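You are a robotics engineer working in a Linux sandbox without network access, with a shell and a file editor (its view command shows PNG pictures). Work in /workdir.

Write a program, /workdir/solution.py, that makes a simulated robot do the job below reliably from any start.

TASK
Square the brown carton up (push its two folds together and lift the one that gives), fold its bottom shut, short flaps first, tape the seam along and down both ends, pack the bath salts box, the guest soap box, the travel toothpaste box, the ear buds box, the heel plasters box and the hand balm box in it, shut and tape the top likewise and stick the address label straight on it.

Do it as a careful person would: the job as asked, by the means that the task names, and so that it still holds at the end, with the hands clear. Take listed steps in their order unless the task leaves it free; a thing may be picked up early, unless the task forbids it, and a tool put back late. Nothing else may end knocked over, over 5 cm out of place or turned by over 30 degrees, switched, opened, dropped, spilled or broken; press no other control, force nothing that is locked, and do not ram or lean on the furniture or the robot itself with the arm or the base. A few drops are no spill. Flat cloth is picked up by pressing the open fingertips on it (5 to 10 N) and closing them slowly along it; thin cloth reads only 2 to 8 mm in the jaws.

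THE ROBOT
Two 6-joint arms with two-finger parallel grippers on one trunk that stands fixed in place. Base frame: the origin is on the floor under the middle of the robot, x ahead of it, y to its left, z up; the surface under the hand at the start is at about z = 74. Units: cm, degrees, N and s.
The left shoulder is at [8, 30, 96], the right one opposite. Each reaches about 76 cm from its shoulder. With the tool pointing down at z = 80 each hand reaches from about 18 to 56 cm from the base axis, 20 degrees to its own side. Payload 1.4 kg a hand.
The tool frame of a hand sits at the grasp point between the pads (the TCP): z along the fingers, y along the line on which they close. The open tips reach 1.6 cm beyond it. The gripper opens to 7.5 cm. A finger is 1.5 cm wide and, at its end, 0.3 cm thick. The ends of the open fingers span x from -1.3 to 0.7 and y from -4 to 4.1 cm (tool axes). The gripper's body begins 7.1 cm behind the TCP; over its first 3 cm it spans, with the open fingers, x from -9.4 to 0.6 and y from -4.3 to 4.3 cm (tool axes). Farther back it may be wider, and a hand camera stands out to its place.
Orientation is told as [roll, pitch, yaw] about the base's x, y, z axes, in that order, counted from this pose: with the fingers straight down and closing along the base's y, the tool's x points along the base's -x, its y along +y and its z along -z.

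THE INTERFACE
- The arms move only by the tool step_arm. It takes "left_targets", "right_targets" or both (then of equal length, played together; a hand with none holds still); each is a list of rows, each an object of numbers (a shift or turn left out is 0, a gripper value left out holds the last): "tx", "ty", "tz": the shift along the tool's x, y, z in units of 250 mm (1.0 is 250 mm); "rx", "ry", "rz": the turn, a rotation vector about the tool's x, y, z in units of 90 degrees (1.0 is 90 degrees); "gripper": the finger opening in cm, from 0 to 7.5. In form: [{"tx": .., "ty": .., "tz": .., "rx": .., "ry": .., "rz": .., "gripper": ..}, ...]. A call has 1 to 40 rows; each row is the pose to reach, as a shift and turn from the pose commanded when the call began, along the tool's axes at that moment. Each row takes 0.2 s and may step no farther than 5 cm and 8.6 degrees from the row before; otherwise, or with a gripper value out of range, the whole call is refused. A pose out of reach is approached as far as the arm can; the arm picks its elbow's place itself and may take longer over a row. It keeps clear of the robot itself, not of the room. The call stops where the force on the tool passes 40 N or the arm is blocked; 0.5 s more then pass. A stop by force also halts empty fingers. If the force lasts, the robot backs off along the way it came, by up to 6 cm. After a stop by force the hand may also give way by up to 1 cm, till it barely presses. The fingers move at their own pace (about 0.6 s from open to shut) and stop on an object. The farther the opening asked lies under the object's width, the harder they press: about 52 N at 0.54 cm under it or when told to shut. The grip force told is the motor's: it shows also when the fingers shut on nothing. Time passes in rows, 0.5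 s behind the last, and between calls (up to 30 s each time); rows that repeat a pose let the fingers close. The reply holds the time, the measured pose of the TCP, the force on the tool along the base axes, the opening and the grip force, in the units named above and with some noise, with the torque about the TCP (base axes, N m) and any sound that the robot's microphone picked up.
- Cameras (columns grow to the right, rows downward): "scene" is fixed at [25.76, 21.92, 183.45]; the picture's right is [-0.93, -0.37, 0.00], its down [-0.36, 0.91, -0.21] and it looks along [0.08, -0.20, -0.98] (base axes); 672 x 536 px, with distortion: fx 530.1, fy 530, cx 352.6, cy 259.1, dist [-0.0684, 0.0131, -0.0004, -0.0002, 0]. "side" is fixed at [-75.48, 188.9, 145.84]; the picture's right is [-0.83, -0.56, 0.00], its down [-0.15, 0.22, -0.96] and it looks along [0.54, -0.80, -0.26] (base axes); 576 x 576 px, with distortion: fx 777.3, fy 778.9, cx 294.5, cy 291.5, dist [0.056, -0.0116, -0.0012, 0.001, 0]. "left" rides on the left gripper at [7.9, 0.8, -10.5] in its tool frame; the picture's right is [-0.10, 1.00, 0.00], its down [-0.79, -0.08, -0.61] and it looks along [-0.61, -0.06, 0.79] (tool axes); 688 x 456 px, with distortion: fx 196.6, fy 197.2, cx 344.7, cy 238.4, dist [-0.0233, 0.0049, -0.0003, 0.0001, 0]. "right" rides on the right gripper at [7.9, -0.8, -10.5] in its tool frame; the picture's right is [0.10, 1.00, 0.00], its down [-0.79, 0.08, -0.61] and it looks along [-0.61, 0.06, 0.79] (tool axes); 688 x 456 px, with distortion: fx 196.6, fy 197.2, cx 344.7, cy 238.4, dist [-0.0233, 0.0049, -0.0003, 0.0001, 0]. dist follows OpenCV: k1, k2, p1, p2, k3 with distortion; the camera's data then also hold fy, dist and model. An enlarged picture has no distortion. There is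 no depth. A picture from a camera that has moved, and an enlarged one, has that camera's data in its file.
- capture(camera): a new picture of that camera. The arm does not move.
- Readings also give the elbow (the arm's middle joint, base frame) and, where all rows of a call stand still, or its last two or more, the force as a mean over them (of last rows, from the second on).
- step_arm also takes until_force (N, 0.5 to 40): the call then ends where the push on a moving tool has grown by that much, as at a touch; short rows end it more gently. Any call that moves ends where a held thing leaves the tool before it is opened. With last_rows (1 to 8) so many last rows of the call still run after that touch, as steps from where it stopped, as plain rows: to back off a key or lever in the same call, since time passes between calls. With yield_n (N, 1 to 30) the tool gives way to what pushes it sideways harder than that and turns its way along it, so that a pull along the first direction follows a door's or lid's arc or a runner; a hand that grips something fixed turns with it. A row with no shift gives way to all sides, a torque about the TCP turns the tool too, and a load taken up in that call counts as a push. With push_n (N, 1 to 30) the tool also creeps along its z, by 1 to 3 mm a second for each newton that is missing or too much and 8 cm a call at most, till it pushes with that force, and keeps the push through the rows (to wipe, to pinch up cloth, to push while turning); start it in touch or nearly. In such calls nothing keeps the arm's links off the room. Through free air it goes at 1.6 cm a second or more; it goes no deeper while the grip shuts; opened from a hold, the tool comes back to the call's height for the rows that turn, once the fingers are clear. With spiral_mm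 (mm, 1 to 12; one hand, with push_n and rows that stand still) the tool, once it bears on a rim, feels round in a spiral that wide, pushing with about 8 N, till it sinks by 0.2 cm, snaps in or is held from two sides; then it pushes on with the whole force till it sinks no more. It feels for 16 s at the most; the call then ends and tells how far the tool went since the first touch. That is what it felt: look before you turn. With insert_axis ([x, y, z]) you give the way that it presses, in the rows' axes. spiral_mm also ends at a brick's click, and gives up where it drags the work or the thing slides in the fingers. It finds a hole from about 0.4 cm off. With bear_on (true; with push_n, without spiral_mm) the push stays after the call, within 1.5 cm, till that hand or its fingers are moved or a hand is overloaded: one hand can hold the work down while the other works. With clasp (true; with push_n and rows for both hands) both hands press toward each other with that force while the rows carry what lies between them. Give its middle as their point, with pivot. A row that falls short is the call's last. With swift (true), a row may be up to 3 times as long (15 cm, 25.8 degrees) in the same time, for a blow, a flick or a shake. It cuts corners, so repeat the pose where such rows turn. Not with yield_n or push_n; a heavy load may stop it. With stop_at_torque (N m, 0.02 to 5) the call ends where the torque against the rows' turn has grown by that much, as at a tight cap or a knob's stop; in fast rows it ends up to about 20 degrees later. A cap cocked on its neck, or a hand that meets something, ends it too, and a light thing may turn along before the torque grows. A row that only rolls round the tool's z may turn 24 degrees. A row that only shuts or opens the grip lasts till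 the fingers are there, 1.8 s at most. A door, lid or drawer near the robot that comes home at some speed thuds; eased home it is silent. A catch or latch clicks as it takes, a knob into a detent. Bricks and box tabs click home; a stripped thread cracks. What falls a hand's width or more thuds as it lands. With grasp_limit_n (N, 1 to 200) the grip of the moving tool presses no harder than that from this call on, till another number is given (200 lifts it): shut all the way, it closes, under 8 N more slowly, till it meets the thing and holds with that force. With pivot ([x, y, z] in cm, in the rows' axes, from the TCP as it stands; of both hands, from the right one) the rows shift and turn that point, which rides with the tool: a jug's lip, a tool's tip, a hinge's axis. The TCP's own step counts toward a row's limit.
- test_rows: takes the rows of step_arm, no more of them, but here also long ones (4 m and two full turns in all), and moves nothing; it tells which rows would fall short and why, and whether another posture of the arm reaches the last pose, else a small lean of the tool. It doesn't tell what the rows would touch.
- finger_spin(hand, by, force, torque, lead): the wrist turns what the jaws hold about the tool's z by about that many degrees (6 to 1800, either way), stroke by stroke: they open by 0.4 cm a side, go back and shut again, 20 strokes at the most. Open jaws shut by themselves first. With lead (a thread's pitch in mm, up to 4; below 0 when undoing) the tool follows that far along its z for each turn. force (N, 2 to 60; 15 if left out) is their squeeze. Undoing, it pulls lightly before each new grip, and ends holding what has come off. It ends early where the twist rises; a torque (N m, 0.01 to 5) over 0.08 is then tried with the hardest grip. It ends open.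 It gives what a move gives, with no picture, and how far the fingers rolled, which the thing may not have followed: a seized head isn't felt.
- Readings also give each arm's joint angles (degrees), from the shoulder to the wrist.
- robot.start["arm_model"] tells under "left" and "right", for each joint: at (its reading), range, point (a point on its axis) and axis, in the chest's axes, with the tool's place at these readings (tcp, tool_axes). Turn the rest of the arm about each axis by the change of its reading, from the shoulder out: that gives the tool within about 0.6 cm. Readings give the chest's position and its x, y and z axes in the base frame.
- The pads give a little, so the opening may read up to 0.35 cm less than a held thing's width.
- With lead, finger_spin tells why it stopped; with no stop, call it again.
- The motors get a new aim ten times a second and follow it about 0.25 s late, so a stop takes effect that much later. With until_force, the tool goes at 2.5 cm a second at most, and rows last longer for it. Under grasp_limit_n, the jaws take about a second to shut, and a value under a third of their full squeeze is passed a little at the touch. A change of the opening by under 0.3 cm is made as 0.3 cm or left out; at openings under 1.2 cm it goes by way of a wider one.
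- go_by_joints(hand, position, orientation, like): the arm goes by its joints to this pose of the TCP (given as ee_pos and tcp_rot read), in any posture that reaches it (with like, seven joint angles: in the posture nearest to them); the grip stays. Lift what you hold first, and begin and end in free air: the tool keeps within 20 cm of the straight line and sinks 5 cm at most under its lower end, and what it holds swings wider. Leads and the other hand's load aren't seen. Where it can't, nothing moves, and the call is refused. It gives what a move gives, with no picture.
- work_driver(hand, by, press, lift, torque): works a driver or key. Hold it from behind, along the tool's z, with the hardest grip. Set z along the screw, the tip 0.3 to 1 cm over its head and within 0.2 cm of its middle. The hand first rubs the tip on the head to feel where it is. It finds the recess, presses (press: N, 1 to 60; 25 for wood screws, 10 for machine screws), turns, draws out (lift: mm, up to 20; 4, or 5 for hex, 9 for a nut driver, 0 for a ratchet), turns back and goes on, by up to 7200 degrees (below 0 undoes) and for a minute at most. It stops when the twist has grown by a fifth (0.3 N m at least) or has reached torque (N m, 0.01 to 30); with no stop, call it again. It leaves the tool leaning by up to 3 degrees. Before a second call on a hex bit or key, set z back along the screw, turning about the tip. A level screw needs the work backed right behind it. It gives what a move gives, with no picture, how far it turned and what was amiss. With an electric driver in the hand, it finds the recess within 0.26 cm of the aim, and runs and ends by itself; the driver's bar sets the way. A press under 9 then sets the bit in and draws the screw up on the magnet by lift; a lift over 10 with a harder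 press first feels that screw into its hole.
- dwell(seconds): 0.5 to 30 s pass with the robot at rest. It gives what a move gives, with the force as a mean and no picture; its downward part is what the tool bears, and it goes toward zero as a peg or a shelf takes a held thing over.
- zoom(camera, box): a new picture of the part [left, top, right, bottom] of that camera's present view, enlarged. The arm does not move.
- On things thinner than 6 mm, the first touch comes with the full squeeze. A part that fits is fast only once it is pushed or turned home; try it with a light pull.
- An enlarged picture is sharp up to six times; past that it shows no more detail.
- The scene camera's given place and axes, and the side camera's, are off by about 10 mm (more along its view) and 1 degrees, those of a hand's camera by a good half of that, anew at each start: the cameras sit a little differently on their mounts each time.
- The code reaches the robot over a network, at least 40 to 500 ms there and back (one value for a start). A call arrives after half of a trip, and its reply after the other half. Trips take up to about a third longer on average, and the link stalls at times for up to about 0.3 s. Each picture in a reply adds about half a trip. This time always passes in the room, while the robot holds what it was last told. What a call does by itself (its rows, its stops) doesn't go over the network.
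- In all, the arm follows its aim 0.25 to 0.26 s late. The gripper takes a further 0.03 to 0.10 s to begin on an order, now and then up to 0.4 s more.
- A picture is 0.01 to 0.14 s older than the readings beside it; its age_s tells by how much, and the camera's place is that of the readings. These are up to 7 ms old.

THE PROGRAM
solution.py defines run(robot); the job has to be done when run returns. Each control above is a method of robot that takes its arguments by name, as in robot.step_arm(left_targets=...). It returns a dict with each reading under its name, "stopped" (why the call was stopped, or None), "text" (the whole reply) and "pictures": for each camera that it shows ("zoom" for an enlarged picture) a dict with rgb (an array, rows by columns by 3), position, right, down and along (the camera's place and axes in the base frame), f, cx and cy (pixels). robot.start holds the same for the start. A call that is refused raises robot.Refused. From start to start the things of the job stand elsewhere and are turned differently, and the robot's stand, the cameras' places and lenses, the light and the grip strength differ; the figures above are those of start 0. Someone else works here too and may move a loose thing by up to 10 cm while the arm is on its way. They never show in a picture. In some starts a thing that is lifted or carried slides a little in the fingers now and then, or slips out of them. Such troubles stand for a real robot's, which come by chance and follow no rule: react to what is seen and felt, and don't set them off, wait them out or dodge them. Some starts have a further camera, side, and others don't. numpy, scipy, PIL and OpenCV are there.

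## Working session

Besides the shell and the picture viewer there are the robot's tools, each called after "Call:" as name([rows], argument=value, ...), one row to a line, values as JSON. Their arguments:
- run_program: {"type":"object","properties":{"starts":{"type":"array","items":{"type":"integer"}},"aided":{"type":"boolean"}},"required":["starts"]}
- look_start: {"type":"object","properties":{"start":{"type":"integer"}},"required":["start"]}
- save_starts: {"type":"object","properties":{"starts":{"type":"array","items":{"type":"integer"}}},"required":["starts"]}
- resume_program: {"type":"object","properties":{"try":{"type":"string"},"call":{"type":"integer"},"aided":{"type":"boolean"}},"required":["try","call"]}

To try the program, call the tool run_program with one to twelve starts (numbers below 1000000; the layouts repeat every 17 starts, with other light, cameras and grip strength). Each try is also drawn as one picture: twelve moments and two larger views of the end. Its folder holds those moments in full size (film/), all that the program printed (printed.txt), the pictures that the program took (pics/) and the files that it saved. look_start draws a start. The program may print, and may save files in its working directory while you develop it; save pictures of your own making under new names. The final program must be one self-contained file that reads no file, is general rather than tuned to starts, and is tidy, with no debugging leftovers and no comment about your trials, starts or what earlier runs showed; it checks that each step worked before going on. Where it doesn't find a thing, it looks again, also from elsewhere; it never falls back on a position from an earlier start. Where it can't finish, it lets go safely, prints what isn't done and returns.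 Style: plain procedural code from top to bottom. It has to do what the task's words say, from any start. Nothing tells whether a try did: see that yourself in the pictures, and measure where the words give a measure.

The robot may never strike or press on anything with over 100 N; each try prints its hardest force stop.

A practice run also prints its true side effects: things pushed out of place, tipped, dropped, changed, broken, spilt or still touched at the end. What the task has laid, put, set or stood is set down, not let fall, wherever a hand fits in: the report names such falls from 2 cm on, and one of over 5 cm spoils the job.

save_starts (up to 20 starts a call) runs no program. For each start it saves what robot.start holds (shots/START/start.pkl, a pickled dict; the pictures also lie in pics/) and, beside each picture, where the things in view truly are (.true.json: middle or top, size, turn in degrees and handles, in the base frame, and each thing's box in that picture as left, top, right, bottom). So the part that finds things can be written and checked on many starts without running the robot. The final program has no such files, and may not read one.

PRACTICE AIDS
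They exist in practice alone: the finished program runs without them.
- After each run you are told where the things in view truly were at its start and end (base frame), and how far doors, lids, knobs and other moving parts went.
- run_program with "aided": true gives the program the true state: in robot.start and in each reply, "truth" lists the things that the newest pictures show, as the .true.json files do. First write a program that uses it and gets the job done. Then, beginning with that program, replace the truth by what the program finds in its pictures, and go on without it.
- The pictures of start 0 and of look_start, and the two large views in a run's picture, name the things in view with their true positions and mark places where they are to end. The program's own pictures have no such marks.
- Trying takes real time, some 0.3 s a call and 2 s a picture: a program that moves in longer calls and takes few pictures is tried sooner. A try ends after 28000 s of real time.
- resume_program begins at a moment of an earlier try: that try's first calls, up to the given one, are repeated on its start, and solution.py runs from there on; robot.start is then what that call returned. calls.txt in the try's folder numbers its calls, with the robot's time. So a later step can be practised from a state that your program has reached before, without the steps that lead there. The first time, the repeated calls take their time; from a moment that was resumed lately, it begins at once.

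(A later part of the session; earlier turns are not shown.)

```bash
cd /workdir && wc -l src/*.py && cat src/label.py
```

```text
   320 src/dev.py
   415 src/find.py
   299 src/fold.py
   151 src/job.py
   172 src/kin.py
    75 src/label.py
   220 src/motion.py
   349 src/pack.py
   190 src/plan.py
   332 src/see.py
   159 src/shapes.py
   161 src/square.py
   271 src/tape.py
   183 src/turn.py
  3297 total


# ---------------------------------------------------------------- the address label

LABEL_PINCH, LABEL_OFF_SEAM = -4.2, 3.8
LABEL_BALLS = np.array([(x, y, -0.3 * (y + 4), 1.5) for x in (-2.5, 2.5) for y in (-1.5, 1.5, 4.5)])


def label_place():
    """The label's pose on the shut carton: beside the seam and along it."""
    along = -seam_direction()
    return S.pose["carton"][0] + (HIGH + WALL / 2) * Z + LABEL_OFF_SEAM * np.cross(Z, along), axes_of(np.cross(along, Z), along, Z)


def take_label():
    """Pinch the end of the label that stands out of the feeder, and draw it off."""
    relocate("label")
    slant, lean, roll = grid(range(-40, 41, 5), (66, 72, 78), (90, -90))
    R = aim(90 + slant, lean, roll)
    grips, pose = (LABEL_PINCH * Y - R @ TIP, R), S.pose["label"]
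    stages = [pose, shifted(pose, -11 * pose[1][:, 1] + Z), shifted(label_place(), 1.3 * Z)]
    margins = np.minimum.reduce([slack("left", compose(stage, grips)) / 6 for stage in stages]
                                + [margin("left", compose(stage, grips), hand_balls(3.0, -1.0), room("label")) for stage in stages[:2]])
    k = np.argmax(np.minimum(margins, 1.5) - abs(slant) / 60 + lean / 60)
    grip = pick(grips, k)
    dbg('label', margins[k], slant[k], lean[k], roll[k])
    fingers(left=3.0)
    go("left", shifted(compose(pose, grip), -5 * pose[1][:, 1]))
    stayed("label")
    pose = S.pose["label"]
    move([compose(pose, grip)], step=0.8, hold=1)
    settle(left=compose(pose, grip))
    fingers(6, left=0)
    S.blocks["feeder"] = S.blocks["label"][1:]
    take_up("left", "label", grip, LABEL_BALLS)
    move([compose(shifted(pose, -back * pose[1][:, 1] + up * Z), grip) for back, up in ((3, 0.3), (11, 1), (13, 8))], step=0.6)
    note("label", pose)
    if quality_of(shoot("scene", surroundings("label")), "label") > 0.45:
        empty_hand("left")
        del S.blocks["feeder"]
        raise Trouble("the label stayed on the feeder")
    forget("label")


def stick_label():
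    """Lay the label's free end on the carton, press it on, let go of the other end and wipe it all down."""
    target = label_place()
    pose = compose(shifted(target, 1.3 * Z), S.grip["left"])
    go("left", shifted(pose, 6 * Z))
    settle(left=shifted(pose, 6 * Z))
    lift(-6 * Z, "left", step=0.6)
    wipe = [target[1] @ vec(x, y - 2.5, 0) for x, y in ((0, 4.8), (2.4, 4.8), (2.4, -4.8), (0, -4.8), (0, 4.8), (-2.4, 4.8), (-2.4, -4.8))]
    press, least = best_touch("right", point_of(target, vec(0, 2.5, 0.5)), Z, body_balls("left", pose, hand_balls(2)), wipe)
    dbg('press', least, desc('right', press))
    fingers(right=0)
    go("right", shifted(press, 4 * Z))
    move(right=[press, with_tip(press, -12 * Z)], step=0.6, hold=2)
    let_go("left", target, 1.6)
    del S.blocks["label"]
    move([shifted(pose, -4 * target[1][:, 1]), shifted(pose, -6 * target[1][:, 1] + 7 * Z)], step=0.8)
    spots = [shifted(press, by) for by in wipe]
    holding = press_down([roller_spot(9.5, ROLLER_RADIUS - 0.5) + side * target[1][:, 0] for side in (0, 4, -4)], spots, 20)
    move(right=[with_tip(spot, -6 * Z) for spot in [press] + spots] + [spots[-1], shifted(spots[-1], 4 * Z)], step=0.8)
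    ease_off(holding)
    stand_by("right")


def check_label():
    track()
    S.pose["label"] = place = label_place()
    views, blocks, S.blocks = views_of("label"), S.blocks, {}
    fit = snap_to_edges(views, ["label"], {"label": 2 * ON_TABLE})["label"]
    S.blocks = blocks
    dbg('label fit', 100 * fit, angle_between(S.pose["label"][1], place[1]), S.pose['label'][0] - place[0])
    require(fit > 0.5 and angle_between(S.pose["label"][1], place[1]) < 10, "the label does not lie straight on the carton")
```

```bash
cd /workdir && cat src/find.py
```

```text
# ---------------------------------------------------------------- finding things and calibrating

def thing(colours, parts, height, width=5.0, round=(), solid=None, anchor=np.zeros(3)):
    """Its colours and parts, the height of its frame, the width and middle of its patch of colour, and the blocks to keep clear of."""
    return SimpleNamespace(colours=colours, parts=parts, height=height, width=width, round=round, solid=solid or parts, anchor=anchor)


def box_thing(size, colours):
    return thing(colours, [block((0, 0, 0), np.array(size) / 2)], TABLE + size[2] / 2)


BOX_SIZES = {"heel plasters box": (7.5, 5.0, 2.4), "travel toothpaste box": (11.5, 3.4, 2.8), "guest soap box": (8.2, 5.2, 3.0),
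             "bath salts box": (8.8, 5.2, 4.0), "hand balm box": (5.6, 4.8, 4.0), "ear buds box": (7.8, 4.8, 3.8)}
BOX_COLOURS = ("red pink", "white green", "purple", "white pink", "yellow", "blue pink")
LABEL = block((0, 0, 0), (3.8, 5.7, 0.02))
THINGS = {
    "carton": thing("brown tape", carton_shape(90.0, (0.0,) * 8), TABLE + 0.62, 25),
    "leaflet": thing("white brown tape", [block((0, -2.95, 0), (21, 0.2, 14.85), turn(X, -26.8))], 87.3),
    "gun": thing("red tape", [block((-9, -1.7, -0.4), (6.35, 1.1, 2.1)), block((3.6, 0.9, 0.1), (5.3, 5.3, 2.4)),
                              block((3.6, 0.9, 2.55), (3.65, 3.65, 0.05)), block((14.17, -5.05, 0.1), (1.2, 1.2, 2.6))], 76.9, 10,
                 round=(1, 2, 3), anchor=vec(3.6, 0.9, 0)),
    "label": thing("white", [LABEL], 81.5, 8, solid=[LABEL, block((0, 2.6, -3.8), (6, 5.9, 3.7))]),
    **{name: box_thing(size, colours) for (name, size), colours in zip(BOX_SIZES.items(), BOX_COLOURS)}}
ON_TABLE = np.array([1.0, 1, 0, 0, 0, 4])
ARM_SPREAD = np.array([0.4, 0.4, 0.5, 2.2, 1.5, 3.5, 0.4, 0.4, 1.1, 0.4, 0.4, 0.4, 0.2, 0.25, 0.3, 0.2, 0.4, 0])
FLAW_SPREAD = {"scene": np.array([0.7, 0.7, 2.0, 0.8, 0.8, 0.8]), "left": ARM_SPREAD, "right": ARM_SPREAD}
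UNKNOWN = [block((70, 0, 78), (52, 80, 4.5)), block((75, 0, 90), (15, 60, 14))]
# Postures of the left arm from which its camera sees the table; the right arm takes their mirror images.
SURVEY = np.array([(35, 6, 152, -50, 70, 86), (8, 28, 120, 75, 65, -99), (25, 30, 102, 76, 56, 54),
                   (-45, 44, 74, 77, -19, 73), (-44, 57, 47, 69, -23, 108), (-51, 54, 37, 75, -34, -91),
                   (-64, 14, 158, -75, -27, -99), (-66, -1, 158, -40, -76, 47)], float)


def note(name, pose):
    if name == "carton":
        note_carton(pose)
    else:
        S.pose[name], S.blocks[name] = pose[:2], blocks_at(pose, THINGS[name].solid)


def forget(name):
    if name in S.pose:
        S.former[name] = S.pose.pop(name)
    for key in CARTON_PARTS if name == "carton" else [name]:
        S.blocks.pop(key, None)


def surroundings(name, by=3.0):
    """Points round a thing, that far out."""
    return (corners_of(name)[:, None] + by * vec(*grid((-1, 1), (-1, 1), (-0.3, 0.3)))).reshape(-1, 3)


def without_others(view, name):
    """A view with all known things but one left out."""
    taken = sum((silhouette(view, known, corners_of(known))[0] for known in found() if known != name), np.uint8(~view.free))
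    return SimpleNamespace(**{**vars(view), "free": view.free & (cv2.dilate(taken, np.ones((2, 2))) == 0)})


def colour_votes(views, places, colours):
    """For each place of a grid, in how many views it has one of these colours and in how many it is in sight."""
    votes = 0
    for view in views:
        pixels, depth = project(view.coarse, view_pose(view), places)
        layers = np.dstack([share_of(view, colours) * view.free, view.free])
        votes = votes + cv2.remap(layers, pixels.astype(np.float32), None, cv2.INTER_LINEAR) * (depth > 5)[..., None]
    return votes


def patches(views, name):
    """Places where the views have a patch of a thing's colours."""
    places = vec(*np.meshgrid(np.arange(10, 92), np.arange(-72, 72)), THINGS[name].height)
    votes = colour_votes(views, places, THINGS[name].colours)
    near, wide = (cv2.GaussianBlur(votes[..., 0] / (votes[..., 1] + 0.2), (0, 0), k * THINGS[name].width) for k in (0.35, 1.0))
    peaks = (near - wide == cv2.dilate(near - wide, np.ones((5, 5)))) & (near - wide > 0.04)
    return places[peaks][np.argsort((wide - near)[peaks])[:6]]


def quality_of(views, name):
    quality, in_sight = likeness(views, name)
    return quality @ in_sight / (in_sight.sum() + 0.05)


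def rough_poses(name, views, axes, places):
    """The few poses at which a thing's outline best covers its colours."""
    tries, poses = [], []
    for place, R in itertools.product(patches(views, name) if places is None else places, axes):
        S.pose[name] = place - R @ THINGS[name].anchor, R
        tries.append((outline_score(views, [name]), S.pose[name]))
    for _, S.pose[name] in sorted(tries, key=lambda one: -one[0])[:4]:
        climb(lambda changes: outline_score(views, [name], changes), name, 2 * ON_TABLE)
        poses.append(S.pose[name])
    return poses


def find(name, views, axes=turn(Z, np.arange(0, 180, 30.0)), places=None):
    """Search views for a thing that is turned about one of these ways; gives how well it fits, or 0."""
    whole, views, results = views, [without_others(view, name) for view in views], [(0, None)]
    starts, overhead = rough_poses(name, views, axes, places), [view for view in views if view.camera == "scene"]
    if len(overhead) < len(views):
        starts += rough_poses(name, overhead, axes, places)[:2]
    if name in S.former:
        starts += [(S.former[name][0], turn(Z, by) @ S.former[name][1]) for by in ((0, 90) if name in BOX_SIZES else (0,))]
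    for S.pose[name] in starts:
        if max(quality_of(views, name), quality_of(overhead, name)) > 0.2:
            edges = snap_to_edges(whole, [name], {name: 3 * ON_TABLE}, (1.5, 1.2, 0.8, 0.5, 0.35, 0.35))[name]
            fit = quality_of(views, name) + 2 * edges
            results.append((fit * (fit > 1.3), S.pose[name]))
    fit, pose = max(results, key=lambda one: one[0])
    S.pose.pop(name, None)
    if fit:
        note(name, pose)
    if fit and (name != "gun" or handle_found(whole)):
        return fit
    forget(name)
    return 0


def flat_axes(heading):
    """The carton's axes when it lies on its front wall with its bottom to the robot."""
    along = toward(heading)
    return axes_of(along, -Z, np.cross(along, -Z))


HINTS = {"carton": [flat_axes(np.arange(-135, -44, 15.0))], "label": [turn(Z, np.arange(-150, -29, 30.0))],
         "leaflet": [turn(Z, vec(-90)), vec(*grid(np.arange(66, 100, 6), np.arange(-30, 31, 10), 87.3))],
         "gun": [turn(Z, np.arange(0, 360, 20.0))]}


RESTING = np.concatenate([turn(Z, np.arange(0, 360, 20.0)) @ R
                          for R in (np.eye(3), turn(X, 180), turn(X, 90), turn(X, -90), turn(Y, 90))])


def find_all(views):
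    """Search views for all things that are not known yet; of the two white boxes, the one that fits better comes first."""
    white = {name: 0 for name in BOX_SIZES if "white" in THINGS[name].colours and name not in S.pose}
    for name in THINGS:
        if name not in S.pose and name not in white:
            find(name, views, *HINTS.get(name, ()))
    for name in white:
        white[name] = find(name, views)
        forget(name)
    for name in sorted(white, key=white.get, reverse=True):
        find(name, views)


def found():
    return [name for name in THINGS if name in S.pose]


def match_arm(hand, views):
    """Find roughly how far an arm's joints are off, from the colours in its camera's views."""
    def score(changes):
        return outline_score([view for view in views if view.camera == hand], found(), changes)

    S.flaw[hand] = np.zeros(18)
    wrists = np.pad(vec(*grid((-6, -3, 0, 3, 6), (-3, 0, 3), (-8, -4, 0, 4, 8))), ((0, 0), (3, 12)))
    accept({hand: max(wrists, key=lambda change: score({hand: change}))})
    climb(score, hand, np.r_[2, 2, 2, 3, 3, 3, np.zeros(12)], 2)


def calibrate(scene_views, hand_views):
    """Fit the flaws of arms and cameras and the places of all things to the views; gives how well each fits."""
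    def fit_all(*reaches):
        return snap_to_edges(views, found(), {**FLAW_SPREAD, **{name: 3 * ON_TABLE for name in found()}}, reaches)

    views, shares = scene_views + hand_views, {}
    find_all(scene_views)
    require(len(found()) > 2, "the things on the table are not to be made out")
    for k in range(3):
        unmatched = [hand for hand in HANDS if shares.get(hand, 0) < 0.75]
        for hand in unmatched:
            match_arm(hand, views)
        if unmatched:
            shares = fit_all(2.0, 1.6, 1.2, 0.8, 0.5)
        for name in THINGS:
            if shares.get(name, 0) < (0.55 if k else 0.7) or k == 0 and name in ("gun", "hand balm box"):
                forget(name)
        find_all(views)
        shares = fit_all(1.2, 1.0, 0.8, 0.6, 0.5, 0.35, 0.35)
        dbg(' '.join(f'{k[:2]}{x*100:.0f}' for k, x in shares.items()))
        if all(shares.get(name, 0) > 0.55 for name in THINGS) and all(shares[hand] > 0.75 for hand in HANDS):
            break
    return shares


def survey():
    """Look at the table from above and from both hands, to find the things and the flaws of arms and cameras."""
    for name in THINGS:
        forget(name)
    S.blocks["unknown"] = UNKNOWN
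    fingers(left=0, right=0)
    park(*sorted(HANDS, key=lambda hand: -abs(where(hand)[0][1])))
    scene_views, hand_views = shoot("scene"), []
    for hand in HANDS:
        for q in SURVEY:
            go(hand, posture(hand, q))
            rest()
            hand_views += shoot(hand)
        park(hand)
    del S.blocks["unknown"]
    shares = calibrate(scene_views, hand_views)
    require(len(found()) == len(THINGS), "found no " + ", ".join(name for name in THINGS if name not in S.pose))
    require(min(shares[hand] for hand in HANDS) > 0.6, "the cameras' pictures do not agree")
    S.near_edge, S.seen = min(corners_of(name)[:, 0].min() for name in THINGS), carton_state()


def views_of(name):
    """Enlarged views of a thing from all the cameras that face it."""
    return [view for camera in S.wide for view in shoot(camera, surroundings(name))]


def viewpoint(hand, points, normal):
    """A pose from which a hand's camera sees points of a surface as squarely as it can, past its own fingers."""
    rng, mount, middle = np.random.default_rng(0), true_mount(hand), points.mean(0)
    eyes = middle + rng.uniform(14, 30, (6000, 1)) * unit(normal + 0.5 * Z + rng.normal(0, 0.5, (6000, 3)))
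    R = ORIENTATIONS[rng.integers(len(ORIENTATIONS), size=6000)]
    poses = eyes - R @ mount[0], R
    sight = unit(((points[:, None] - eyes)[..., None, :] @ R @ mount[1])[..., 0, :])
    past = (sight[..., 2] > 0.7) & ((sight[..., 1] < -0.15) | (abs(sight[..., 0]) > 0.4))
    poses, facing = pick(poses, past.all(0)), unit(eyes - middle)[past.all(0)] @ normal
    margins = margin(hand, poses, riding(hand), room(), arm_now(other(hand)))
    return pick(poses, np.argmax(np.minimum(margins, 3) + facing))


def handle_votes(views):
    """In how many views the gun's handle is red where it is taken to be, and in how many that place is in sight."""
    places = point_of(S.pose["gun"], vec(np.linspace(-14, -5, 10)[None], -1.7, 1.2))
    return colour_votes(views, places, "red").mean((0, 1))


def handle_found(views):
    """The round roll fits any turn of the gun, so turn the gun about it to where the handle is seen."""
    before, anchor = S.pose["gun"], THINGS["gun"].anchor
    alone, tries = [without_others(view, "gun") for view in views], []
    for R in turn(Z, np.arange(0, 360, 3.0)):
        S.pose["gun"] = point_of(before, anchor) - R @ anchor, R
        red, in_sight = handle_votes(alone)
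        tries.append((red / (in_sight + 0.5), S.pose["gun"]))
    share, pose = max(tries, key=lambda one: one[0])
    S.pose["gun"] = pose if angle_between(pose[1], before[1]) > 15 else before
    snap_to_edges(views, ["gun"], {"gun": 2 * ON_TABLE})
    return share > 0.09


def search(name):
    """Find a thing that is not where it was: from here, with the arms out of the way, and then from elsewhere."""
    forget(name)
    views = [view for camera in S.wide for view in shoot(camera)]
    for hand, pose in [*PARK.items()] + [(hand, posture(hand, q)) for q in SURVEY for hand in HANDS]:
        if find(name, views, *HINTS.get(name, ())):
            return
        if margin(hand, pose, riding(hand), room(), arm_now(other(hand))) > 1:
            go(hand, pose)
            views += shoot(hand) + (shoot("scene") if pose is PARK[hand] else [])
    forget(name)
    raise Trouble(f"the {name} is nowhere to be seen")


def note_box(name, size, pose):
    BOX_SIZES[name], THINGS[name] = size, box_thing(size, THINGS[name].colours)
    wireframe.cache_clear()
    note(name, (pose[0] * (1, 1, 0) + THINGS[name].height * Z, pose[1]))


def fits_on_some_face(name, views):
    """Try a box on each of its faces, as it may have tumbled."""
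    size, pose = BOX_SIZES[name], S.pose[name]
    fits = [(0.72, size, pose)]
    for k, yaw in itertools.product(range(3), (0, 90)):
        note_box(name, (*sorted(np.delete(size, k), reverse=True), size[k]), (pose[0], pose[1] @ turn(Z, yaw)))
        fit = snap_to_edges(views, [name], {name: 2 * ON_TABLE}, (1.5, 1.2, 0.8, 0.5, 0.35, 0.35))[name]
        fits.append((fit + 0.1 * (k == 2), BOX_SIZES[name], S.pose[name]))
    fit, *best = max(fits, key=lambda one: one[0])
    note_box(name, *best)
    dbg('faces', name, np.array([f[0] for f in fits[1:]]) * 10, np.array(BOX_SIZES[name]))
    return fit > 0.72


def still_there(name):
    views = views_of(name)
    fit = snap_to_edges(views, [name], {name: ON_TABLE})[name]
    if name in BOX_SIZES and fit < 0.68 and fits_on_some_face(name, views):
        return True
    return fit > 0.55 and (name != "gun" or handle_votes([without_others(view, name) for view in views]) @ (2, -1) > -0.2)


def relocate(name):
    """Look anew at a thing that lies on the table; gives the shift and turn by which it was found off."""
    before = S.pose.get(name) or S.former[name]
    if name == "carton":
        track()
    elif name not in S.pose or not still_there(name):
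        search(name)
    return compose(S.pose[name], invert(before))


def stayed(name):
    """Look at a thing that a hand has come near to; gives the small move of it that was seen."""
    before, goals = S.pose[name], {hand: aimed(hand) for hand in HANDS}
    moved_by = relocate(name)
    require(norm(S.pose[name][0] - before[0]) < 1.2 and angle_between(S.pose[name][1], before[1]) < 8, f"the {name} has moved")
    for hand, goal in goals.items():
        if norm(aimed(hand)[0] - goal[0]) > 0.5:
            go(hand, goal)
    return moved_by


def seen_from(hand, name):
    """The move that takes a thing to where the hand over it sees it, which also makes up for that arm's errors."""
    before, spread = S.pose[name], np.array([1.0, 1.0, 0.4, 0, 0, 4])
    views = shoot(hand, surroundings(name))
    if views:
        climb(lambda changes: outline_score(views, [name], changes), name, spread)
        fit, seen = snap_to_edges(views, [name], {name: spread})[name], S.pose[name]
        note(name, before)
        dbg('seen from', hand, fit * 100, seen[0] - before[0], angle_between(seen[1], before[1]))
        if fit > 0.6 and norm(seen[0] - before[0]) < 2.4 and angle_between(seen[1], before[1]) < 8:
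            return compose(seen, invert(before))
    return stayed(name)


def swing_flap(views, flap):
    """Set a flap to the angle at which the views show its edges best."""
    others, now = others_than("carton"), S.flaps.get(flap, 0.0)
    own = wireframe("carton")[1][0] == 3 + CARTON_PARTS.index(flap)

    def support(angle):
        change = np.r_[np.zeros(7), [(angle - now) * (one == flap) for one in FLAPS]]
        profiles = [edge_profiles(view, "carton", {"carton": change}, 0.4, others) for view in views]
        contrast = np.concatenate([contrast[own[k], 4:-4].max(1) for k, _, contrast, _, _ in profiles])
        return (contrast / (contrast + 0.08) - 0.45).sum() - abs(angle - now) / 25

    S.flaps[flap] = max(np.r_[now, np.arange(-10.0, 101, 4)], key=support)


def fit_carton(flaps):
    """How well the carton fits new views of it, and its state."""
    views = views_of("carton")
    climb(lambda changes: outline_score(views, ["carton"], changes), "carton", np.r_[1.5 * ON_TABLE, 6.0])
    snap_to_edges(views, ["carton"], {"carton": np.r_[2 * ON_TABLE, 8.0, np.zeros(8)]}, (1.2, 0.8, 0.5))
    for flap in flaps:
        swing_flap(views, flap)
    spread = np.r_[2 * ON_TABLE, 8.0, [5.0 * (flap in flaps) for flap in FLAPS]]
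    return snap_to_edges(views, ["carton"], {"carton": spread}, (0.5, 0.35, 0.35))["carton"], carton_state()


def find_carton(views, state):
    """Search views for the carton, folded as in this state, on any of its sides; the less it is turned, the likelier."""
    R, results = state[0][1], [(0, state)]
    turned = RESTING[np.argsort(angle_between(RESTING, R))]
    for axes in np.split(turned, (6, 24, 45, 68)) if state[1] > 55 else [flat_axes(np.arange(-180, 0, 15.0))]:
        suppose(state)
        fit = find("carton", views, axes)
        if fit:
            results.append((fit - angle_between(S.pose["carton"][1], R) / 400, carton_state()))
    fit, best = max(results, key=lambda one: one[0])
    suppose(best)
    return fit


def track(*flaps):
    """Look anew at the carton: its place, its shear and the angles of these flaps.

    If it is not as expected, search for it and look again, with the arms ever farther out of the way."""
    expected, fits = carton_state(), []
    for retreat, hands in ((park, ()), (stand_by, HANDS), (park, HANDS)):
        retreat(*hands)
        fits.append(fit_carton(flaps))
        if fits[-1][0] < 0.6:
            views = [view for camera in S.wide for view in shoot(camera)]
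            fits += [fit_carton(flaps) for state in (expected, S.seen) if find_carton(views, state)]
        fit, state = max(fits, key=lambda one: one[0])
        suppose(state if fit > 0.45 else expected)
        if fit > 0.55:
            break
    require(fit > 0.45, "the carton is not to be made out")
    S.seen = state
    return fit


def take_up(hand, name, grip, balls):
    forget(name)
    S.held[hand], S.grip[hand], S.carried[hand] = name, grip, moved(balls, invert(grip))


def empty_hand(hand):
    for table in (S.grip, S.carried, S.load):
        table.pop(hand, None)
    return S.held.pop(hand)


def let_go(hand, pose, opening):
    """Open the fingers from the thing that they have set down at this pose."""
    note(empty_hand(hand), pose)
    fingers(**{hand: opening}, grasp_limit_n=200)


def look_in_hand(hand, sway=4.0):
    """Measure how a thing sits in the hand that holds it, where it may have turned by about so many degrees."""
    name, before = S.held[hand], S.grip[hand]
    require(gap(hand) > 1.2, f"the {name} has slipped out")
    S.pose[name] = compose(where(hand), invert(before))
    views, spread = views_of(name), np.repeat((0.6, sway), 3)
    fit = snap_to_edges(views, [name], {name: spread})[name]
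    if fit < 0.6:
        climb(lambda changes: outline_score(views, [name], changes), name, 2 * spread)
        fit = snap_to_edges(views, [name], {name: spread})[name]
    dbg('in hand fit', 100 * fit)
    if fit > 0.5:
        S.grip[hand] = compose(invert(S.pose[name]), where(hand))
        S.carried[hand] = moved(moved(S.carried[hand], before), invert(S.grip[hand]))
    del S.pose[name]
    S.blocks.pop(name, None)
```

```bash
cd /workdir && cat src/pack.py
```

```text
# ---------------------------------------------------------------- moving and packing the boxes

# Each box's slot, in the order of packing: x, y, the box that lies under it, its turn and the height of its release.
# Tall boxes stay near the middle, clear of the short flaps as these swing in.
SLOTS = {"heel plasters box": (7.0, 3.5, None, 0, 1.2), "travel toothpaste box": (-4.8, -3.1, None, 0, 0.6),
         "guest soap box": (6.5, -2.3, None, 0, 1.1), "bath salts box": (-1.1, 3.5, None, 0, 1.2),
         "hand balm box": (-0.2, -4.3, "travel toothpaste box", 0, 0.6), "ear buds box": (-0.5, 2.9, "bath salts box", 90, 1.2)}
FLOOR, BOX_SQUEEZE = -4.5, 14


def box_size(name):
    return np.array(BOX_SIZES[name])


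def box_block(name, pose):
    return block(pose[0], box_size(name) / 2, pose[1])


def box_balls(name):
    """Balls along a box's edges, in its own frame."""
    half = box_size(name) / 2 - 0.3
    steps = vec(*grid(np.linspace(-1, 1, 7), (-1, 0, 1), (-1, 1)))
    return np.array([(*(step * half), 0.3) for step in steps if (abs(step) == 1).sum() > 1])


def box_grips(name):
    """Ways to hold a box from above, in its own frame: anywhere along it, leaning, and across either side that fits."""
    length, width, height = box_size(name)
    place, lean, yaw = grid(np.linspace(-1, 1, 7), range(-72, 73, 6), range(0, 360, 180 if length > 6 else 90))
    R = aim(yaw, lean)
    tip = toward(yaw) * (place * (np.where(yaw % 180, width, length) / 2 - 1.5))[:, None] + (height / 2 - 1.4) * Z
    return tip - R @ TIP, R


def grip_width(name, grip):
    return abs(grip[1][..., 1]) @ box_size(name)


def swayed(pose, grips, yaws, tilts):
    """The box's poses when it is turned a little about the grip, as the jaws will set it straight, and what that costs."""
    yaw, tilt = grid(yaws, tilts)
    across = axes_of(np.cross(grips[1][:, :, 1], Z), grips[1][:, :, 1], Z)[:, None]
    R = across @ turn(Z, yaw) @ turn(X, tilt) @ transposed(across)
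    pivot = point_of(grips, TIP)[:, None] * (1, 1, 0)
    return compose(pose, (pivot - apply(R, pivot), R)), abs(yaw) / 45 + abs(tilt) / 25


def best_of_each(poses, scores):
    chosen = np.arange(len(scores)), scores.argmax(1)
    return pick(poses, chosen), scores[chosen]


def away_from(hand, place):
    return unit((place - arm_base(hand)) * (1, 1, 0))


def table_options(hand, name, pose, grips, yaws=(0,), tilts=(0,), without=()):
    """For each grip the hand's best pose at a box on the table, and its score."""
    boxes, cost = swayed(pose, grips, yaws, tilts)
    poses = compose(boxes, (grips[0][:, None], grips[1][:, None]))
    local = hand_balls(7.5)
    margins = np.minimum.reduce([margin(hand, poses, local, room(name, *without)[1:]), slack(hand, shifted(poses, 4 * Z)) / 6 + 0.5,
                                 slack(hand, shifted(poses, away_from(hand, pose[0]))) / 6 + 0.5])
    fine = margins > -1
    balls = moved(local, pick(poses, fine))
    margins[fine] = np.minimum.reduce([margins[fine], 0.8 + clearance(balls, [TABLE_TOP]),
                                       1.0 + 2 * clearance(balls, [box_block(name, pose)])])
    # Where the jaws meet the box askew, both have to land well short of its ends.
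    seen = compose(invert(pose), poses)
    skew = np.minimum(abs(seen[1][..., :2, 1]).min(-1), 0.7)
    lengthwise = abs(np.cross(grips[1][:, :, 1], Z))
    to_end = (lengthwise * (box_size(name) / 2 - abs(point_of(grips, TIP)))).sum(-1)[:, None]
    short = 1.4 + grip_width(name, grips)[:, None] / 2 * skew / np.sqrt(1 - skew ** 2) - to_end
    return best_of_each(poses, np.minimum(margins, 1.5) - cost - 4 * np.maximum(short, 0))


def deck():
    """The open carton's frame for packing: at its floor, x to the robot's right."""
    along = -seam_direction()
    return S.pose["carton"][0] + FLOOR * Z, axes_of(along, np.cross(Z, along), Z)


def slot_pose(name):
    x, y, under, yaw, _ = SLOTS[name]
    z = box_size(under)[2] if under else 0.0
    return compose(deck(), (vec(x, y, z + box_size(name)[2] / 2), turn(Z, yaw)))


def shaft(*without):
    """The room's blocks, with the open carton's walls made thick outward and as high as its flaps."""
    rim = HIGH + FLAP - FLOOR
    walls = [block(side * (inner + 1.2) + rim / 2 * Z, (LONG + WIDE - inner + 1) * (1 - abs(side) - Z) + 1.2 * abs(side) + rim / 2 * Z)
             for axis, inner in ((X, LONG - WALL), (Y, WIDE - WALL)) for side in (axis, -axis)]
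    return room("walls", *without) + blocks_at(deck(), walls)


def slot_options(name, grips):
    """For each grip the right hand's best pose to let go of a box in its slot, and its score."""
    boxes, cost = swayed(shifted(slot_pose(name), SLOTS[name][-1] * Z), grips, (0,), range(-24, 25, 3))
    poses = compose(boxes, (grips[0][:, None], grips[1][:, None]))
    margins = np.minimum(margin("right", poses, hand_balls(grip_width(name, grips).max() + 0.7), shaft(name)),
                         slack("right", shifted(poses, 5 * Z)) / 6 + 0.5)
    return best_of_each(poses, np.minimum(margins, 1.5) - 0.2 * cost - 0.03 * norm(grips[0][:, None, :2]))


def take_box(hand, name, pose, grip):
    fingers(**{hand: 7.5})
    go(hand, shifted(pose, 4 * Z))
    pose = compose(seen_from(hand, name), pose)
    S.awkward.add(name)
    move(**{hand: [shifted(pose, 3 * Z), pose]}, step=1.0, hold=1)
    require(norm(falls_short(hand)) < 1.5, f"the hand does not get at the {name}")
    fingers(7, **{hand: 0}, grasp_limit_n=BOX_SQUEEZE)
    dbg('gap', gap(hand), grip_width(name, grip), falls_short(hand))
    require(-0.9 < gap(hand) - grip_width(name, grip) < 1.2, f"the fingers missed the {name}")
    S.awkward.discard(name)
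    take_up(hand, name, grip, box_balls(name))
    S.taken_at = pose
    lift(4 * Z, hand, step=1.0)


def ease_of_taking(name, pose, *without):
    return max(table_options(hand, name, pose, box_grips(name), (0, -24, 24), (0, -12, 12), without)[1].max() for hand in HANDS)


def plan_pulls(name):
    """Ways to swing a box round by hooking the fingers over a side near one end: their worth, the ease of taking it
    then, the hand, its poses and the box's last pose."""
    start, (length, width, height), plans = S.pose[name], box_size(name), []
    lever, obstacles = length / 2 - 1.7, room(name, *CARTON_PARTS * int(S.shear < 55))[1:]
    lean, skew, roll = grid(range(0, 61, 6), range(-30, 31, 15), range(0, 360, 30))
    for hand, end, side in itertools.product(HANDS, (1, -1), (1, -1)):
        R = aim(90 * side + skew, lean, roll)
        hooks = vec(end * lever, side * (width / 2 + 0.5), height / 2) - R[:, :, 2] / R[:, 2:, 2] - R @ TIP, R
        poses = compose(start, hooks)
        first = np.minimum.reduce([margin(hand, poses, hand_balls(0), room(name)),
                                   slack(hand, shifted(poses, away_from(hand, start[0]))) / 6 + 0.5,
                                   1 + 5 * clearance(moved(hand_balls(0, -2.0), poses), [box_block(name, start)])])
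        for swing in (25, 40, 55) if first.max() > 0.2 else ():
            pivot, turns = -end * (length ** 2 + width ** 2) / 14 / lever * X, turn(Z, -end * side * np.linspace(0, swing, 4))
            boxes = compose(start, (pivot - turns @ pivot, turns))
            target = pick(boxes, -1)
            margins = np.minimum(first, margin(hand, compose(target, hooks), hand_balls(0), room(name)))
            scores = 2 * np.minimum(margins, 1.2) - abs(skew) / 60 - lean / 100
            if margins.max() > 0.2 and clearance(moved(box_balls(name), target), obstacles) > 0.5:
                ease = ease_of_taking(name, target)
                plans.append((scores.max() + 2 * ease - swing / 150, ease, hand, compose(boxes, pick(hooks, scores.argmax())), target))
    return plans


def pull_round(name, hand, poses, target):
    dbg('pull', name, hand, desc(hand, pick(poses, 0)), desc(hand, pick(poses, -1)), target[0], heading_of(target[1][:, 0]))
    fingers(**{hand: 0})
    go(hand, shifted(pick(poses, 0), 4 * Z))
    path = list(zip(*compose(seen_from(hand, name), poses)))
    move(**{hand: [shifted(path[0], 3 * Z), *path, shifted(path[-1], 4 * Z)]}, step=0.7, swing=4.0)
    note(name, target)
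    stand_by(hand)
    track()
    relocate(name)
    S.awkward.discard(name)


def make_takeable(name):
    relocate(name)
    for _ in range(3):
        ease = -9.0 if name in S.awkward else ease_of_taking(name, S.pose[name])
        plans = [plan for plan in plan_pulls(name) if plan[1] > ease + 0.3] if ease < 0.6 else []
        if not plans:
            return
        pull_round(name, *max(plans, key=lambda plan: plan[0])[2:])


def plan_shifts(name, targets):
    """Ways to take a box to one of some places on the table: their worth and least score, the hand, grip, poses and target."""
    grips, plans = box_grips(name), []
    for hand in HANDS:
        takes, scores = table_options(hand, name, S.pose[name], grips, (0, -12, 12, -24, 24), (0, -12, 12, -24, 24))
        best = np.argsort(0.1 * norm(grips[0][:, :2]) - scores)[:100]
        taking = scores[best] + 2 * np.minimum(scores[best], 0) - 0.1 * norm(grips[0][best, :2])
        for (target, worth), half_turn in itertools.product(targets if scores.max() > -1.5 else (), (0, 180)):
            target = target[0], target[1] @ turn(Z, half_turn)
            sets, also = table_options(hand, name, target, pick(grips, best))
            total = taking + worth + 0.3 * also + 3 * np.minimum(also, 0.5)
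            k = total.argmax()
            plans.append((total[k], min(scores[best[k]], also[k]), hand, pick(grips, best[k]), pick(takes, best[k]), pick(sets, k), target))
    return plans


def set_box_down(hand, pose, target):
    go(hand, shifted(pose, 3 * Z))
    move(**{hand: [with_tip(pose, -1.5 * Z)]}, step=0.8, hold=1)
    let_go(hand, target, 7.5)
    lift(4 * Z, hand)
    stand_by(hand)


def shift_box(name, plans):
    hand, grip, taking, setting, target = max(plans, key=lambda plan: plan[0])[2:]
    dbg('shift', name, hand, np.array(max(plans, key=lambda plan: plan[0])[:2]), desc(hand, taking), desc(hand, setting), target[0])
    take_box(hand, name, taking, grip)
    set_box_down(hand, setting, target)
    relocate(name)


def lying(name, x, y, yaw):
    return vec(x, y, TABLE + box_size(name)[2] / 2), turn(Z, yaw)


def plan_packing(name, pose, grips, releases, scores):
    """The grip and the poses with which the right hand best takes a box from a pose to its slot, and what that loses."""
    plans = []
    for half_turn in (0, 180):
        takes, also = table_options("right", name, (pose[0], pose[1] @ turn(Z, half_turn)), grips)
        total = 3 * (scores - scores.max()) + np.minimum(also - 1.0, 0) + 1.0
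        k = total.argmax()
        plans.append((total[k], pick(grips, k), pick(takes, k), pick(releases, k)))
    return max(plans, key=lambda plan: plan[0])


def slot_choices(name):
    grips = box_grips(name)
    releases, scores = slot_options(name, grips)
    best = np.argsort(-scores)[:30]
    return pick(grips, best), pick(releases, best), scores[best]


def staging_places(name, choices):
    places = [lying(name, *place) for place in zip(*grid((40, 44, 48), (3, 7, 11), range(0, 180, 20)))]
    places = [place for place in places if clearance(moved(box_balls(name), place), room(name)[1:]) > 1.5]
    return [(place, plan_packing(name, place, *choices)[0]) for place in places]


def go_down(way):
    """Lower the right hand along a way; where it is caught on a rim, come down once more beside that line."""
    move(right=way, step=1.0, swing=4.0, hold=1)
    for nudge in np.outer((1.0, -1.0), deck()[1][:, 0]):
        if falls_short("right")[2] < -1.4:
            dbg('caught', falls_short("right"))
            move(right=way[:-8:-1] + [shifted(pose, nudge) for pose in way[-7:-1]] + way[-1:], step=1.0, swing=4.0, hold=1)
    require(falls_short("right")[2] > -3.0, "the hand is caught on the carton's rim")


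def put_in_slot(name, release):
    """Lower the box that the right hand holds into its slot, also if it has slid in the fingers."""
    rim, planned = S.pose["carton"][0][2] + HIGH + FLAP, S.grip["right"]
    way_in = way_out("right", release, riding("right"), shaft(), Z, lambda pose: pose[0][2] > rim + 8)
    go("right", way_in[-1])
    look_in_hand("right")
    grip = S.grip["right"]
    if norm(grip[0] - planned[0]) > 0.7 or angle_between(grip[1], planned[1]) > 7:
        releases, scores = slot_options(name, (grip[0][None], grip[1][None]))
        dbg('slid', grip[0] - planned[0], angle_between(grip[1], planned[1]), scores[0])
        require(scores[0] > -0.5, f"the {name} has slid in the fingers")
        release = pick(releases, 0)
        way_in = way_out("right", release, riding("right"), shaft(), Z, lambda pose: pose[0][2] > rim + 8)
    go_down(way_in[::-1])
    dbg(contents(name), 'hand off', where('right')[0] - release[0])
    opening = gap("right") + 0.8
    let_go("right", slot_pose(name), opening)
    S.packed.add(name)
    dbg(contents(name))
    move(right=way_out("right", release, hand_balls(opening), shaft(name), Z, lambda pose: pose[0][2] > rim + 3)[1:], step=1.5)


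def seen_inside(name, pose, size, least):
    """Whether a box's colours cover a share of a block's top in the open carton, as far as the camera overhead can look in."""
    view = shoot("scene", surroundings("carton"))[0]
    top = point_of(pose, vec(*np.meshgrid(*2 * [np.linspace(-0.4, 0.4, 15)]), 0.5) * size)
    eye, rim = view_pose(view)[0], S.pose["carton"][0][2] + HIGH + FLAP
    at_rim = point_of(invert(S.pose["carton"]), top + (eye - top) * (rim - top[..., 2:]) / (eye[2] - top[..., 2:]))
    coloured, in_sight = colour_votes([view], top, THINGS[name].colours)[(abs(at_rim[..., :2]) < (LONG - 1, WIDE - 1)).all(-1)].sum(0)
    dbg('inside', name, 100 * coloured / (in_sight + 0.001), in_sight)
    return coloured >= least * in_sight


def pack_box(name):
    lost = name == S.on_the_way and name not in S.pose and not S.held
    if lost and seen_inside(name, deck(), vec(2 * LONG, 2 * WIDE, 8), 0.04):
        S.packed.add(name)
        print(f"The {name} has fallen into the carton.")
        return
    if name not in S.packed:
        make_takeable(name)
        choices = slot_choices(name)
        if plan_packing(name, S.pose[name], *choices)[0] < 0.5:
            plans = plan_shifts(name, staging_places(name, choices))
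            require(plans, f"no hand reaches the {name}")
            shift_box(name, plans)
        score, grip, taking, release = plan_packing(name, S.pose[name], *choices)
        dbg('pack', name, score, choices[2][0], grip[0], desc('right', taking), desc('right', release))
        take_box("right", name, taking, grip)
        S.on_the_way = name
        put_in_slot(name, release)
    look_at_flaps(SHORT_FACES, "top")
    dbg(contents())
    if not seen_inside(name, slot_pose(name), box_size(name), 0.2):
        forget(name)
        if find(name, shoot("scene")):
            S.packed.discard(name)
            raise Trouble(f"the {name} lies outside the carton")
        note(name, slot_pose(name))


def work_area():
    """Blocks over the places that the carton, the gun and the hands will need."""
    area = [block((49, -8, TABLE), (17, 19, 6)), block((48, -9, TABLE), (26, 8, 6), turn(Z, -29)),
            block(PACKING_SPOT[0], (15, 12, 6), turn(Z, PACKING_SPOT[1])), block((44, 7, TABLE), (10, 10, 6))]
    for place, heading in way_to_squaring_place(3) if S.shear < 55 else ():
        area += [block(place + 7.5 * toward(heading), half, turn(Z, heading)) for half in ((19.5, 13.2, 6), (24.5, 8, 6))]
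    return area


def stays_in_reach(name, pose):
    """Whether a hand can take a box from this pose once the carton stands open for packing."""
    carton, shut = standing(*PACKING_SPOT[0][:2], PACKING_SPOT[1], "top"), {(face, "bottom"): 90.0 for face in SHORT_FACES + LONG_FACES}
    return supposing(carton, lambda: ease_of_taking(name, pose), shut) > 0.45


def free_places(name):
    """Poses for a box beside the work, where the table is seen to be bare, and what each is worth."""
    view, found = shoot("scene")[0], []
    for x, y in zip(*grid(range(20, 70, 4), range(-60, 61, 4))):
        hand = "left" if y > 0 else "right"
        pose = lying(name, x, y, heading_of(vec(x, y, 0) - arm_base(hand)))
        balls = moved(box_balls(name), pose)
        bare = colour_votes([view], vec(*np.meshgrid(x + np.arange(-4, 5), y + np.arange(-4, 5)), TABLE), "table")[..., 0].mean()
        free = min(clearance(balls, room(name)[1:]) - 2, clearance(balls, work_area()))
        if free > 0.5 and bare > 0.7 and x > S.near_edge + 2:
            found.append((pose, min(free, 3) / 3 - norm(pose[0] - S.pose[name][0]) / 50 - abs(norm(pose[0] - arm_base(hand)) - 48) / 30))
    return sorted(found, key=lambda one: -one[1])


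def move_aside(name):
    make_takeable(name)
    places = free_places(name)
    sides = [[place for place in places if place[0][0][1] * side > 0][:6] for side in SIDE.values()]
    places = [place for place in sides[0] + sides[1] if stays_in_reach(name, place[0])]
    plans = [plan for plan in plan_shifts(name, places) if plan[1] > -0.5]
    dbg('aside', name, len(places), len(plans))
    if plans:
        shift_box(name, plans)


def in_the_way(name):
    """Whether a box lies in the way of the work, or would get out of reach behind it."""
    return clearance(moved(box_balls(name), S.pose[name]), work_area()) < 0 or not stays_in_reach(name, S.pose[name])
```

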